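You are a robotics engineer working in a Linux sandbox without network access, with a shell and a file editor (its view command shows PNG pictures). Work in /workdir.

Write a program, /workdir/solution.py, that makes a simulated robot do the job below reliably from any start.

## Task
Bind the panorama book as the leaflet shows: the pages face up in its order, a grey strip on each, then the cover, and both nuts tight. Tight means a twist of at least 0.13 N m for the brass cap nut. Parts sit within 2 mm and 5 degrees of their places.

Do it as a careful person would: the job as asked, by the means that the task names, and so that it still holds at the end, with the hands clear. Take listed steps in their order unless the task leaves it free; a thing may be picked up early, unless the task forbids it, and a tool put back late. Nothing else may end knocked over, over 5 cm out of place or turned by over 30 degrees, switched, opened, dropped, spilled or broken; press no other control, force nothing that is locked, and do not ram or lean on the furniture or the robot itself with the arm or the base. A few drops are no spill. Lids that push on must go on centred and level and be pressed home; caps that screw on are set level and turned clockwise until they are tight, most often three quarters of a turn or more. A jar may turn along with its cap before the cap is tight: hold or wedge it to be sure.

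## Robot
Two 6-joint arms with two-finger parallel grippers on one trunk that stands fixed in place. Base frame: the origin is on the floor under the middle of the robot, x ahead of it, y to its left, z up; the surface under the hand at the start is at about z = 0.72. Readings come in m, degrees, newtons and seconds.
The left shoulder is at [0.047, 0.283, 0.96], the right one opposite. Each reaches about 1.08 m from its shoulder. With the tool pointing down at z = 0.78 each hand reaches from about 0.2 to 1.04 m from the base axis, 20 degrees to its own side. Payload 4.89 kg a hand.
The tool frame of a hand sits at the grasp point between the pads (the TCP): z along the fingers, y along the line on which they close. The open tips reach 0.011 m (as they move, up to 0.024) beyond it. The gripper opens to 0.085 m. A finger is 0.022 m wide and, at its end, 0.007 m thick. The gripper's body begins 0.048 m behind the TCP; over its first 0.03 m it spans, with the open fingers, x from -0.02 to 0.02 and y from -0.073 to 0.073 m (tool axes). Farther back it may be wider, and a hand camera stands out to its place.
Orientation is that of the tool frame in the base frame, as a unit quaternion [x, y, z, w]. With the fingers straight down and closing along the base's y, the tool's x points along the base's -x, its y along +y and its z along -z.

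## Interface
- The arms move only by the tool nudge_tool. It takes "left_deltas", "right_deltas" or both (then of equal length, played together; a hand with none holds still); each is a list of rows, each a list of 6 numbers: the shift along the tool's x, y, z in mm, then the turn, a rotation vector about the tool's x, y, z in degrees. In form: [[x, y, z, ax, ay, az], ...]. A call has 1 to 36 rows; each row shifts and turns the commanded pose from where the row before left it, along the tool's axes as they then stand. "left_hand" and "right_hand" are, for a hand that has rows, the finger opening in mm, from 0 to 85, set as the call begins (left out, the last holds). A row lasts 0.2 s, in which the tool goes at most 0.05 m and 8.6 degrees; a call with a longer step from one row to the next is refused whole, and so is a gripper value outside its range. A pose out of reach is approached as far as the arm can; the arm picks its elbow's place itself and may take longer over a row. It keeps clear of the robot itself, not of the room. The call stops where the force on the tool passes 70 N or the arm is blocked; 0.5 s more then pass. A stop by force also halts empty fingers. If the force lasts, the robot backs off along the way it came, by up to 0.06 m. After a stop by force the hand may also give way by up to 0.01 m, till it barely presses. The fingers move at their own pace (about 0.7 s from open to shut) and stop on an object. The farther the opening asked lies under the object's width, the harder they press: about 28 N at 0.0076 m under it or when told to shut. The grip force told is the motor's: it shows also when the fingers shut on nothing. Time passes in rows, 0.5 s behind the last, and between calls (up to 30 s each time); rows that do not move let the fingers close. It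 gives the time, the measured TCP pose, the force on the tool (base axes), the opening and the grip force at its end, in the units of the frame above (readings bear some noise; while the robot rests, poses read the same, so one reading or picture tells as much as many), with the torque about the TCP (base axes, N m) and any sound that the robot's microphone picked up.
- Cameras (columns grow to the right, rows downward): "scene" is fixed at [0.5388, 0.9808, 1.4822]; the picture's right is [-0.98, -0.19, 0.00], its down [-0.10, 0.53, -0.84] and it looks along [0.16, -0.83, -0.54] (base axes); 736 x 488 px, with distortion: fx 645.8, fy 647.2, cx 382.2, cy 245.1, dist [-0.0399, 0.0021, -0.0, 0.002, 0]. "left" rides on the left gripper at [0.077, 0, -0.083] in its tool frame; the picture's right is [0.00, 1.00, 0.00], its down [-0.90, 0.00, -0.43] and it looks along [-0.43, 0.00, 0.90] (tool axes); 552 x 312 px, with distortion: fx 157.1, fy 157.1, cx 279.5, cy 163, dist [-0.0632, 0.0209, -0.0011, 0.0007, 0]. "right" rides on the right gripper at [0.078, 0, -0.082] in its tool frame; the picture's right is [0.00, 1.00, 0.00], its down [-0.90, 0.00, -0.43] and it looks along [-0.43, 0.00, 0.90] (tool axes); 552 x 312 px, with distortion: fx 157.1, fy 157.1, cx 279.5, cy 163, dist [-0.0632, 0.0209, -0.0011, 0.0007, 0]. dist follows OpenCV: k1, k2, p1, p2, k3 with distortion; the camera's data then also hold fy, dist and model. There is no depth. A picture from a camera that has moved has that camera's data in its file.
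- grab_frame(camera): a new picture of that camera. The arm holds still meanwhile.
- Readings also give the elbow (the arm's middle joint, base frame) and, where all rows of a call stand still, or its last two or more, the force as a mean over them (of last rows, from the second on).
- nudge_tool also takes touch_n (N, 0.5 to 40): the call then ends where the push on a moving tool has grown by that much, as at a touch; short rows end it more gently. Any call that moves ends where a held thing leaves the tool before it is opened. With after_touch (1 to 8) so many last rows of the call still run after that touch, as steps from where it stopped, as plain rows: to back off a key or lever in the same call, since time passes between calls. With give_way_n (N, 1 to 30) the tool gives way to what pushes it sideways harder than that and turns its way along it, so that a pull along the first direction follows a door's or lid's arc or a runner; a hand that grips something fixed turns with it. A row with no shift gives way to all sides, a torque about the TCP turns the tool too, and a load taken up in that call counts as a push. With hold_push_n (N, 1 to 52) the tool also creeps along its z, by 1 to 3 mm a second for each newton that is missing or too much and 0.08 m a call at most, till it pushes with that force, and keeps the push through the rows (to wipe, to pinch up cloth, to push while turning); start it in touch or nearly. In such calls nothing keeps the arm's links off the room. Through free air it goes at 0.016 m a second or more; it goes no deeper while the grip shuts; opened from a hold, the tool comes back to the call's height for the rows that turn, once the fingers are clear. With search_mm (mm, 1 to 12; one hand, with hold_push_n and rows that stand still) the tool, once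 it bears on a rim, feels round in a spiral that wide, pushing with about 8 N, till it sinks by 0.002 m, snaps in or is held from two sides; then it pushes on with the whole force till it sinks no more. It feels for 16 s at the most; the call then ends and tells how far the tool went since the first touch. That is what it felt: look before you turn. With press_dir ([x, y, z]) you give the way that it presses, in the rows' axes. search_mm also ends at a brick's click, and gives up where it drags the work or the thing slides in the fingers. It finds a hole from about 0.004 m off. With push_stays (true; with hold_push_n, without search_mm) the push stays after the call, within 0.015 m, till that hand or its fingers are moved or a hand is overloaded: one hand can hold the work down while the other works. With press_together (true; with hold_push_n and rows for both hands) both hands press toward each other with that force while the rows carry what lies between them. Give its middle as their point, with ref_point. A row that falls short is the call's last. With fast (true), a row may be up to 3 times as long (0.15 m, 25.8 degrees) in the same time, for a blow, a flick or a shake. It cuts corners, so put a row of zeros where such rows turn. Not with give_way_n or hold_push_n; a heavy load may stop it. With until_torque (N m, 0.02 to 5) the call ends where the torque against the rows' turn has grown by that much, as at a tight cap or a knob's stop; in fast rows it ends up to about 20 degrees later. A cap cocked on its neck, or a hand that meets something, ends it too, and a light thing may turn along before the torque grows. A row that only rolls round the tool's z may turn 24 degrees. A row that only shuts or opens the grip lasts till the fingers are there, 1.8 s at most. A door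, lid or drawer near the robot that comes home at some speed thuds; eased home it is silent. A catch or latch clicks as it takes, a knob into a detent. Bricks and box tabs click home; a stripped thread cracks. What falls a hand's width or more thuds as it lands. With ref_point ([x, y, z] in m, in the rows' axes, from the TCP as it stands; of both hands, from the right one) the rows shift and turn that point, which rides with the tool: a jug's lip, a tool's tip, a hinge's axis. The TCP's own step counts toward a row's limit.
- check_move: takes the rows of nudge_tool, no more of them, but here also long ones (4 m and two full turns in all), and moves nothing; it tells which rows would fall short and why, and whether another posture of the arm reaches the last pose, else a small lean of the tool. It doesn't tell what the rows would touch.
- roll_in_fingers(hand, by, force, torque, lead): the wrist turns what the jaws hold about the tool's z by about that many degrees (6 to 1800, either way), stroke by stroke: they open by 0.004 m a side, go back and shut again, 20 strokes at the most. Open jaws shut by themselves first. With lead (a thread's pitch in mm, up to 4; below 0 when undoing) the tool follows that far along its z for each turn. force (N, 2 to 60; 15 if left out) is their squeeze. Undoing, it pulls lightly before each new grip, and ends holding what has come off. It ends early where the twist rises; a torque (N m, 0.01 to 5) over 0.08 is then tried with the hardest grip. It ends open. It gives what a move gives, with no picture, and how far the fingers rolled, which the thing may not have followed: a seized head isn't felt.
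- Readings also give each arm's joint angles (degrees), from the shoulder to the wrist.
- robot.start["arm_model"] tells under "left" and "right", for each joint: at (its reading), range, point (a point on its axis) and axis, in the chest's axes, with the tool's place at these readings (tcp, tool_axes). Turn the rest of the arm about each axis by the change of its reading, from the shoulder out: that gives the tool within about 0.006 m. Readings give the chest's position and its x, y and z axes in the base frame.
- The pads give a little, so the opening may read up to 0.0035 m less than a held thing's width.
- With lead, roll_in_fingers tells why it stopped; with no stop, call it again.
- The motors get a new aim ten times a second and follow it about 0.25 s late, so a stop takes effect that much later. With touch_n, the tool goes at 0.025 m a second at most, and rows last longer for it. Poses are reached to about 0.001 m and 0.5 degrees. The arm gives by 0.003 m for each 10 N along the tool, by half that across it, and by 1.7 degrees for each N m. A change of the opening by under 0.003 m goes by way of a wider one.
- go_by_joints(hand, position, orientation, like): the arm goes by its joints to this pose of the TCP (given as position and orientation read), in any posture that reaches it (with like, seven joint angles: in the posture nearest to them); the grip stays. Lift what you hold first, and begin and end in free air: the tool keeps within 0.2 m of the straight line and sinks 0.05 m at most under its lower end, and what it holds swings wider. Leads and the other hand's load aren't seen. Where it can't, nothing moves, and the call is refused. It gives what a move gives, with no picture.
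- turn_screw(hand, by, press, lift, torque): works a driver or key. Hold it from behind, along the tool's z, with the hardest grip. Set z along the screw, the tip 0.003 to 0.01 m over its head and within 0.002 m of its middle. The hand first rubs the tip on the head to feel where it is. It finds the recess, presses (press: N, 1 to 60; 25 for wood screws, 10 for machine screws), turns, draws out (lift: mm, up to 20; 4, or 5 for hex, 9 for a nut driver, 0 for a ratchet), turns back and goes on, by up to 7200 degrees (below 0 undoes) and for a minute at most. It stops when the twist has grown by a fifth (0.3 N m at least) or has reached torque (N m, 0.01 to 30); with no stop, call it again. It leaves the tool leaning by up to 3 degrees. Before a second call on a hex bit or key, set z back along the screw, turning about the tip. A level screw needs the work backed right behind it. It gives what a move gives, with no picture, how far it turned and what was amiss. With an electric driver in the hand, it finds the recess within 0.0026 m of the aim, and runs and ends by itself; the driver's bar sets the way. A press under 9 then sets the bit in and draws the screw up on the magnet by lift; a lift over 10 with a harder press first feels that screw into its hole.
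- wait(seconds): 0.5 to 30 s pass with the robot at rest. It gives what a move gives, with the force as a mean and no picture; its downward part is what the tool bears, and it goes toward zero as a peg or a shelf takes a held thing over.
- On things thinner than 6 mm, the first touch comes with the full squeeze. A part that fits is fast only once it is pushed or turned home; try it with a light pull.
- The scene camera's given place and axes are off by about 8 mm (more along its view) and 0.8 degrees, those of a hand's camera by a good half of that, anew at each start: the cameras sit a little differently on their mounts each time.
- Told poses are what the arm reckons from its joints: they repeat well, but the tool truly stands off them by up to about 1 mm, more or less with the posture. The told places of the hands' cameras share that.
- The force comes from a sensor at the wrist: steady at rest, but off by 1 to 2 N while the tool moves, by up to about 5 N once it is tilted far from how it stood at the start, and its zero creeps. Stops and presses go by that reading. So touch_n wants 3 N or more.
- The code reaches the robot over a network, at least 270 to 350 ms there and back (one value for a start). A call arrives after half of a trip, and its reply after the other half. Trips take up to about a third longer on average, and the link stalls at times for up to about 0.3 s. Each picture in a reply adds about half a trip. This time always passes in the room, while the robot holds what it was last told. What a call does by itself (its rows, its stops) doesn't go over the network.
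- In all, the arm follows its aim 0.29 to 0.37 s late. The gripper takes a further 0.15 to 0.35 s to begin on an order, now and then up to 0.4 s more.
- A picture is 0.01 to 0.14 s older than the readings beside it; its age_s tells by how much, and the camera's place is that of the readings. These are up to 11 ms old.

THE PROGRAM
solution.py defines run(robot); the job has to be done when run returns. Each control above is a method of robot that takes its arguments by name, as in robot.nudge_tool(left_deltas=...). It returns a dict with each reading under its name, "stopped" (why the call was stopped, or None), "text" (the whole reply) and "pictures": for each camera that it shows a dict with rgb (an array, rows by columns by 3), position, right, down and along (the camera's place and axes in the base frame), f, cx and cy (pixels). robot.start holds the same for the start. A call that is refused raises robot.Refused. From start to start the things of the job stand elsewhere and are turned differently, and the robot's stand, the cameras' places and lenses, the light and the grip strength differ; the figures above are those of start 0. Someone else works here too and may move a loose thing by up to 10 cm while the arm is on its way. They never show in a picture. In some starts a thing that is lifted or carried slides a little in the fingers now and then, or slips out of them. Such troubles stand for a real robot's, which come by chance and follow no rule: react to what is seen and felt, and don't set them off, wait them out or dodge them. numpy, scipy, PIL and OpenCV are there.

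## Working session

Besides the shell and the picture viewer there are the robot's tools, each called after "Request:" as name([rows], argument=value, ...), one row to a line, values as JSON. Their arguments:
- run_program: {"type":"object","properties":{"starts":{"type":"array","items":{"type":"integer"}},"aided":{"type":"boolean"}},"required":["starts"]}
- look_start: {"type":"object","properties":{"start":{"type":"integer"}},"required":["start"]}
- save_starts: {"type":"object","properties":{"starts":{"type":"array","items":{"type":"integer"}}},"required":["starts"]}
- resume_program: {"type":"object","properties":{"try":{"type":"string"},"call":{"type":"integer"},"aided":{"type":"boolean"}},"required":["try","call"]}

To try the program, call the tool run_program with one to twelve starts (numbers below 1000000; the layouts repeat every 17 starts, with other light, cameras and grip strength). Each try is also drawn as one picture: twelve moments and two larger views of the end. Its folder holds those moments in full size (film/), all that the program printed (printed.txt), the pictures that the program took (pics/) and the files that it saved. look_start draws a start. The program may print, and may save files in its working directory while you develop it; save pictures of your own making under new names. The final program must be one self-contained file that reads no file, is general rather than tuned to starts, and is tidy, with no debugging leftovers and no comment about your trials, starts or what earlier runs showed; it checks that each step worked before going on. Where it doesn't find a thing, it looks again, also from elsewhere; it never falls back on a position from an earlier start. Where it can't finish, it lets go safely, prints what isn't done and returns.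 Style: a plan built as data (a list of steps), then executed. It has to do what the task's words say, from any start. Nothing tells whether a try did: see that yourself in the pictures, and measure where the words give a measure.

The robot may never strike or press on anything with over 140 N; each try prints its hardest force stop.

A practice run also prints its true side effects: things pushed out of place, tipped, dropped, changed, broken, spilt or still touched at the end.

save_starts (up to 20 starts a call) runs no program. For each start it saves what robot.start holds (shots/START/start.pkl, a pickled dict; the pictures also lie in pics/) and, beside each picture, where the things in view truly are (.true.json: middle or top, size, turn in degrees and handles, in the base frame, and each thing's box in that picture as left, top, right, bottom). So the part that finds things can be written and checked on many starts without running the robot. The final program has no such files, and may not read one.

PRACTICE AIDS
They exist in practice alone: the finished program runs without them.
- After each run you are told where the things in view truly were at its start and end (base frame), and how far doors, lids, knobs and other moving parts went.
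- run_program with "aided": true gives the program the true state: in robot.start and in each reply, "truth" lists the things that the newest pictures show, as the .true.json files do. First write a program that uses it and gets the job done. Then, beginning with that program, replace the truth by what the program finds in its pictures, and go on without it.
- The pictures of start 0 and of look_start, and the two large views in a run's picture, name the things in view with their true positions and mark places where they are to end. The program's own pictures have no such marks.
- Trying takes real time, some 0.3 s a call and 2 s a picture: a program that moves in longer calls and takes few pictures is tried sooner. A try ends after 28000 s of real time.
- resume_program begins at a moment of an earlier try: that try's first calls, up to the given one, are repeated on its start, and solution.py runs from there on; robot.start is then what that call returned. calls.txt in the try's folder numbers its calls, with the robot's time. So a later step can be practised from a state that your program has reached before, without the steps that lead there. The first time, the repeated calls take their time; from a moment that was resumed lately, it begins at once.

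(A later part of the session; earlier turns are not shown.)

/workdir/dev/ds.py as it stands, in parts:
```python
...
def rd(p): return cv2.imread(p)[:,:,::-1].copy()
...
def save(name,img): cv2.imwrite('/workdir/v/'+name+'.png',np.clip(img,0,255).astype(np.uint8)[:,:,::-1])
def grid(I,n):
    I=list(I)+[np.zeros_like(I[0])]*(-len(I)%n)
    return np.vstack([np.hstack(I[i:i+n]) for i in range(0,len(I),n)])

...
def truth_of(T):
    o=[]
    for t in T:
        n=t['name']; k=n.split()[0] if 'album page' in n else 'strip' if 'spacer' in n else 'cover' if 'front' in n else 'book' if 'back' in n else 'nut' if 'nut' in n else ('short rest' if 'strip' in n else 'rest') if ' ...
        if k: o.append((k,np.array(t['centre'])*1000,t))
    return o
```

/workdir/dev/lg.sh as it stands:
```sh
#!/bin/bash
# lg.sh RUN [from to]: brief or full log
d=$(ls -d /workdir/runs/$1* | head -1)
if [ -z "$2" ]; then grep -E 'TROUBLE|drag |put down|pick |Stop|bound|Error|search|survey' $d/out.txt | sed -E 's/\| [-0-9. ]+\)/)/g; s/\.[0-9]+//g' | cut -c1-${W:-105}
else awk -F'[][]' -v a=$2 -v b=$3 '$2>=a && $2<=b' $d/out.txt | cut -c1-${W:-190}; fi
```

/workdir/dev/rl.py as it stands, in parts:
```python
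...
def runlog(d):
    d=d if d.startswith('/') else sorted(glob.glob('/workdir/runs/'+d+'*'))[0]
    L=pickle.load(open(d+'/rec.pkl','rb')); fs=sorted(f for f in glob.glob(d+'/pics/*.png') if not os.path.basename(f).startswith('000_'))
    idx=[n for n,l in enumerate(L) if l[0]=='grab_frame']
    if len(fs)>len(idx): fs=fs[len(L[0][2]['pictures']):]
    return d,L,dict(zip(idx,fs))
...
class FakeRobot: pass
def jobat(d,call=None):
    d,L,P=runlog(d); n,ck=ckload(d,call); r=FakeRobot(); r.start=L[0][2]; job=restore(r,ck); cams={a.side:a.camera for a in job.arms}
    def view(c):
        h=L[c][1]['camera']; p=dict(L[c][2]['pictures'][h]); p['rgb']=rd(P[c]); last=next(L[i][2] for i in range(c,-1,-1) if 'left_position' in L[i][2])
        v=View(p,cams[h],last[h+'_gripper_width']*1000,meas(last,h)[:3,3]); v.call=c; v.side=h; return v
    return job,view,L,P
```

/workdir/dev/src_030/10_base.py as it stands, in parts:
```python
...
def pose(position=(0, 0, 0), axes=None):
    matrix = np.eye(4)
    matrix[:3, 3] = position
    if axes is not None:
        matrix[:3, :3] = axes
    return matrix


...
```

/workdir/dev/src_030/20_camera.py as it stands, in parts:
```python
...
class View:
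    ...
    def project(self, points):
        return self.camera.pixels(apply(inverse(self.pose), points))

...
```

View /workdir/v/a.png

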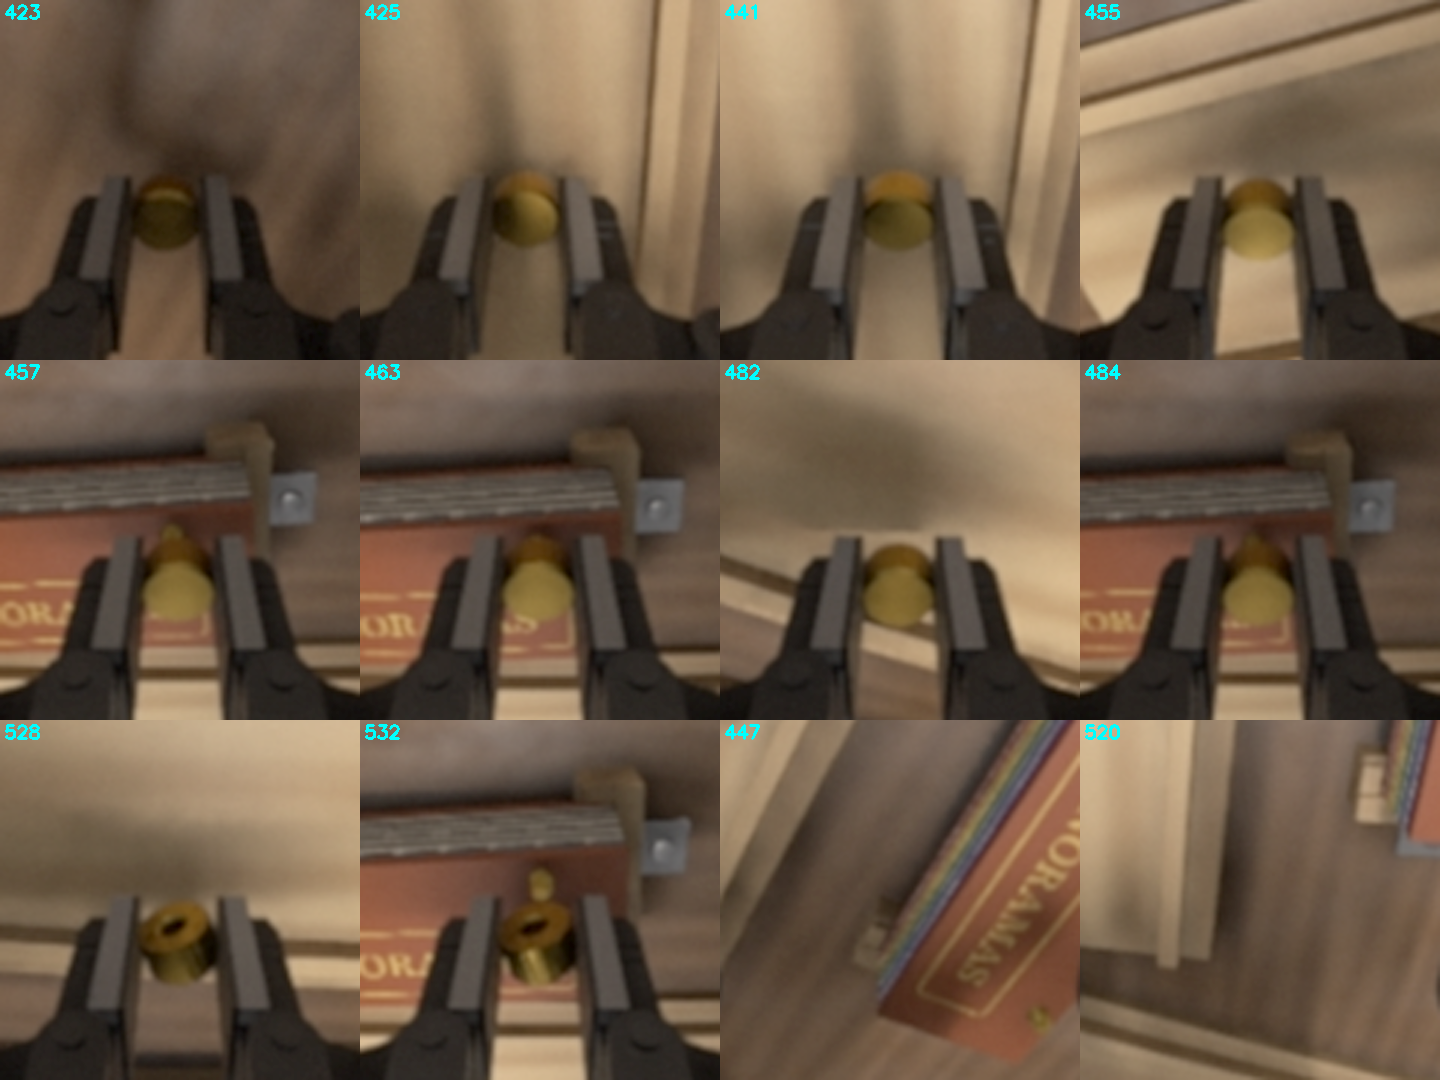

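```bash
cd /workdir/dev; cat > t37.py <<'EOF'
from rl import *
I=[]
for run in sys.argv[1:]:
    d,L,P=runlog(run); job,view,L,P=jobat(run); n=0
    for c in P:
        for k,x,t in truth_of(L[c][2].get('truth') or []):
            if k=='nut' and t['tilt']>20 and n<12:
                v=view(c); dist=np.linalg.norm(v.pose[:3,3]-x)
                if dist<230:
                    p=v.project(x); im=cv2.getRectSubPix(v.rgb,(44,44),tuple(map(float,p))); im=cv2.resize(im,None,fx=4,fy=4,interpolation=cv2.INTER_CUBIC)
                    im=(255*(np.clip(im,0,255)/255.)**0.75).astype(np.uint8); cv2.putText(im,'%s:%d t%d z%d'%(run[-2:],c,t['tilt'],x[2]),(2,12),0,0.42,(0,255,255),1); I.append(im); n+=1
save('a',grid(I,8)); print(len(I))
EOF
python3 t37.py 030_start36 030_start47 030_start39;  W=130 ./lg.sh 030_start47 555 672 | grep -E 'TROUBLE|inspect|pick|put down|grip|nut ' | cut -c1-130; python3 -c "
from rl import *
d,L,P=runlog('030_start36'); print([t for t in L[520][2]['truth'] if 'nut' in t['name']])"
```

```text
12
[568] TROUBLE the right arm stopped: fell short
[573] inspect l nut [997. 125. 726.] -> [([996.5, 125.0, 725.8], 0, 0.98)]
[573] pick nut left (996.5 125.0 720.0 | 0.0 0.0 0.0) 0.98 cost 0.7 w 18/28 True (5.5 -0.0 26.6 | 0.0 16.0 -0.0)
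[580]   grip 17.8 27.2 (0.9 -1.3 0.3 | 0.0 -0.2 -0.4) [0.4 0.5 5.4]
[582] put down nut (735.7 165.8 728.0 | 0.0 0.0 -0.3) roll -0 cost 4.7 (-0.0 0.0 -0.0 | 0.0 -0.0 -0.0)
[583] TROUBLE the left arm stopped: stopped in row 23 (left hand): the held thing left the tool; the commanded pose is now the mea
[588] inspect l nut [750. 166. 734.] -> []
[592] inspect l nut [806. 159. 726.] -> [([806.4, 158.9, 725.8], 0, 0.98)]
[592] pick nut left (806.4 158.9 720.0 | 0.0 0.0 0.0) 0.98 cost 2.9 w 18/28 True (-0.0 -0.0 32.2 | 0.0 -0.0 0.0)
[598]   grip 17.8 27.3 (0.6 0.1 -0.1 | 0.1 -0.1 -0.0) [-0.2 -0.1  4.3]
[600] put down nut (735.7 165.8 728.0 | 0.0 0.0 -0.3) roll 0 cost 2.9 (-0.0 -0.0 -0.0 | -0.0 0.0 -0.0)
[610] inspect r nut [736. 166. 734.] -> [([728.9, 166.2, 725.8], 0, 0.98)]
[610] pick nut right (728.9 166.2 720.0 | 0.0 0.0 0.0) 0.98 cost 2.9 w 18/28 True (-0.0 0.0 32.2 | 0.0 -0.0 0.0)
[616]   grip 17.5 21.4 (-0.6 1.2 -1.0 | 0.1 0.1 -0.0) [ 0.2 -0.3  5.1]
[619] TROUBLE the right arm stopped: stopped in row 8 (right hand): the held thing left the tool; the commanded pose is now the me
[624] inspect r nut [758. 129. 743.] -> []
[628] inspect r nut [726. 169. 726.] -> [([725.5, 168.6, 725.8], 0, 0.97)]
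[628] pick nut right (725.5 168.6 720.0 | 0.0 0.0 0.0) 0.97 cost 2.9 w 18/28 True (-0.0 0.0 32.2 | 0.0 -0.0 0.0)
[634]   grip 17.5 21.6 (-0.2 0.8 -0.9 | 0.0 -0.1 0.2) [0.6 0.5 2.8]
[643] TROUBLE the nut did not meet the post
[644] put down nut (699.0 -92.3 728.0 | 0.0 0.0 91.6) roll 0 cost 4.0 (0.0 -0.0 -0.0 | -0.0 0.0 -0.0)
[653] inspect r nut [699. -92. 734.] -> [([699.7, -99.6, 725.8], 0, 0.98)]
[653] pick nut right (699.7 -99.6 720.0 | 0.0 0.0 0.0) 0.98 cost 2.9 w 18/28 True (-0.0 0.0 32.2 | 0.0 -0.0 0.0)
[659]   grip 17.5 21.3 (1.2 -0.3 -0.8 | -0.0 0.0 -0.1) [ 0.3 -0.3  3.6]
[668] TROUBLE the nut has slid in the fingers
[669] put down nut (699.0 -92.3 728.0 | 0.0 0.0 91.6) roll -0 cost 4.1 (0.0 0.0 -0.0 | 0.0 0.0 0.0)
[{'name': 'brass cap nut', 'centre': [0.86, 0.045, 0.778], 'size': [0.018, 0.018, 0.012], 'yaw': 179.0, 'tilt': 0, 'foot_top_z': [0.772, 0.784]}, {'name': 'brass cap nut', 'centre': [0.722, 0.0, 0.737], 'size': [0.018, 0.018, 0.012], 'yaw': -71.0, 'tilt': 90, 'foot_top_z': [0.724, 0.75]}]
```

View /workdir/v/a.png

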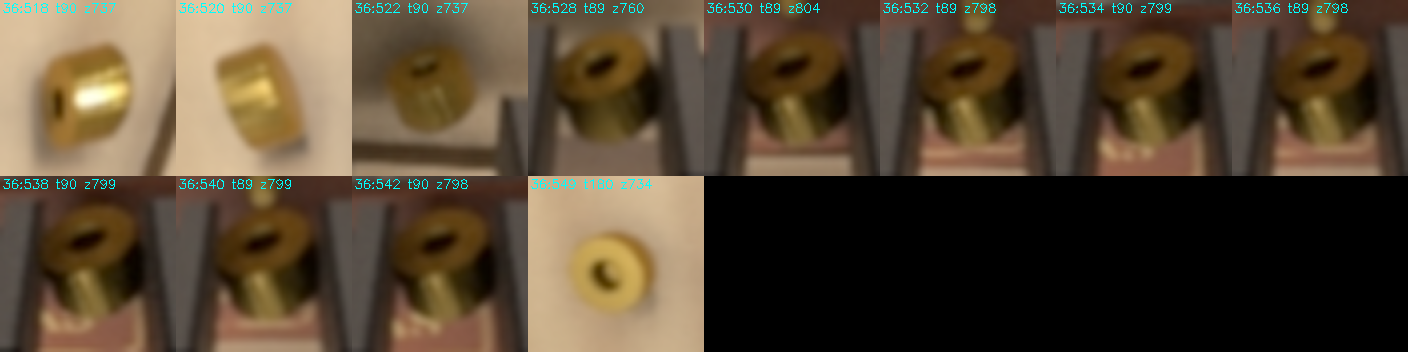

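```bash
cd /workdir/dev; W=140 ./lg.sh 030_start54 355 411 | grep -v -E 'moves|home' | head -32;  W=140 ./lg.sh 030_start57 445 460 | grep -v -E 'moves|home'; W=140 ./lg.sh 030_start39 423 437 | grep -v -E 'moves|home'; python3 - <<'EOF'
from rl import *
I=[]
for r,cs in (('54',(353,355,357,411,459)),('57',(449,458)),('39',(427,437))):
    d,L,P=runlog('030_start'+r)
    for c in cs:
        c=max(i for i in P if i<=c); im=cv2.resize(rd(P[c])[40:260,160:400],None,fx=2,fy=2,interpolation=cv2.INTER_CUBIC); im=(255*(im/255.)**.75).astype(np.uint8); cv2.putText(im,r+':%d'%c,(4,18),0,0.6,(0,255,255),2); I.append(im)
save('a',grid(I,3))
EOF
```

```text
[355]   last look (0.1 0.2 0.0 | 0.0 -0.0 -0.1) 1.00 0.88
[359]   touch (-0.3 0.2 -0.7 | -0.1 -0.1 -0.2) growth 0.1
[360]   press (-0.3 -0.0 -0.6 | -0.3 -0.0 -0.3) [0.1 0.4 4.7] short 0.7
[361]   grip 10.0 0.0 (-0.1 0.0 -1.8 | -0.1 -0.1 -0.2) [ 0.2 -0.2  2.7]
[362] TROUBLE the fingers missed the strip part
[367] inspect l strip [666.   6. 728.] -> [([665.7, 5.8, 728.4], 3, 0.87)]
[367] pick strip left (665.6 5.8 726.6 | 1.6 2.4 86.5) 0.87 cost 6.7 w 16/19 True (15.0 -0.0 26.7 | 0.0 -0.0 -0.0)
[369]   last look (-0.2 0.0 -0.0 | -0.0 -0.0 -0.2) 1.00 0.87
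[373]   touch (-0.7 0.1 -0.1 | -0.0 -0.1 -0.0) growth 0.1
[374]   press (-0.9 -0.1 0.0 | -0.1 -0.1 -0.4) [-0.6  0.5  4.9] short 0.1
[375]   grip 10.0 0.0 (-0.5 0.1 -1.8 | -0.0 -0.2 -0.4) [-0.5  0.2  4.9]
[376] TROUBLE the fingers missed the strip part
[381] inspect l strip [666.   6. 728.] -> [([665.6, 5.7, 727.9], 2, 0.88)]
[381] pick strip left (665.5 5.7 726.2 | 1.0 1.6 86.5) 0.88 cost 8.3 w 16/19 True (40.0 0.7 26.5 | -1.7 -0.0 0.0)
[383]   last look (-0.0 0.1 0.0 | 0.0 -0.0 -0.0) 1.00 0.91
[387]   touch (-0.3 0.6 -1.8 | -0.1 0.1 0.1) growth 0.2
[388]   press (-0.3 0.5 -1.8 | -0.1 0.1 0.1) [-0.6  0.4  4.6] short 2.0
[389]   grip 10.8 0.0 (-0.2 0.9 -2.4 | 0.3 -0.1 0.1) [0.3 0.  3.9]
[390] TROUBLE the fingers missed the strip part
[395] inspect l strip [666.   6. 728.] -> [([665.6, 5.7, 727.8], 1, 0.87)]
[395] pick strip left (665.6 5.7 726.1 | 0.6 1.3 86.5) 0.87 cost 10.1 w 16/18 True (20.0 0.5 26.5 | -1.2 -0.0 0.0)
[397]   last look (-0.3 0.1 0.0 | -0.0 -0.0 -0.2) 1.00 0.88
[403]   touch (-0.8 0.4 -2.2 | 0.0 -0.1 -0.1) growth 0.1
[404]   press (-0.8 0.3 -2.0 | -0.5 0.0 -0.1) [ 0.4 -0.1  4.5] short 2.2
[405]   grip 10.4 0.1 (-0.9 1.1 -1.9 | -0.6 -0.0 -0.1) [-0.9  0.5  4.6]
[406] TROUBLE the fingers missed the strip part
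[411] inspect l strip [665.   5. 728.] -> [([664.7, 5.4, 728.0], 1, 0.87)]
[411] drag strip left True (664.7 5.4 726.3 | 0.2 0.9 86.4) [32. -2.  0.] (-20.2 4.3 27.5 | -0.7 -0.5 0.0)
[445] inspect r strip [776. -55. 737.] -> [([782.0, -54.9, 728.1], 60, 0.56)]
[445] pick strip right (780.5 -55.0 727.2 | 46.2 46.7 81.5) 0.56 cost 8.3 w 4/14 True (30.0 26.1 1.8 | -90.0 -0.0 0.0)
[447]   last look (0.0 0.0 0.0 | 0.0 0.0 0.0) 1.00 0.26
[451]   touch (0.4 0.6 -2.6 | 0.1 0.0 0.1) growth -0.2
[452]   press (0.4 0.4 -2.5 | -0.1 0.0 0.1) [ 0.1 -0.4  4.5] short 2.3
[453]   grip 0.0 24.0 (0.5 0.6 1.1 | 0.1 0.0 0.1) [-0.3 -0.9  3.8]
[454] TROUBLE the fingers missed the strip part
[459] inspect r strip [782. -55. 728.] -> [([792.8, -55.2, 721.8], 0, 0.89)]
[423] inspect r strip [ 796. -158.  735.] -> [([796.2, -158.4, 734.9], 45, 0.79)]
[423] pick strip right (797.4 -158.5 733.7 | -35.5 -35.3 85.0) 0.79 cost 10.9 w 4/18 True (0.0 -28.5 1.7 | 90.0 -0.0 -0.0)
[425]   last look (0.0 0.0 0.0 | 0.0 0.0 0.0) 1.00 0.74
[429]   touch (-1.2 -1.0 -0.0 | 0.0 -0.5 -0.3) growth -0.1
[430]   press (-1.2 -1.1 -0.1 | 0.1 -0.4 -0.3) [0.  0.3 2.4] short -0.0
[431]   grip 0.0 18.5 (-1.2 -1.1 0.5 | 0.1 -0.4 -0.3) [-0.4 -0.5  4. ]
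[432] TROUBLE the fingers missed the strip part
[437] inspect r strip [ 796. -158.  735.] -> [([792.5, -158.7, 731.7], 26, 0.79)]
[437] drag strip right True (793.2 -158.7 730.1 | -20.0 -20.4 88.1) [-25. -14.   0.] (-1.0 -4.1 27.6 | 18.2 -2.4 -0.5)
```

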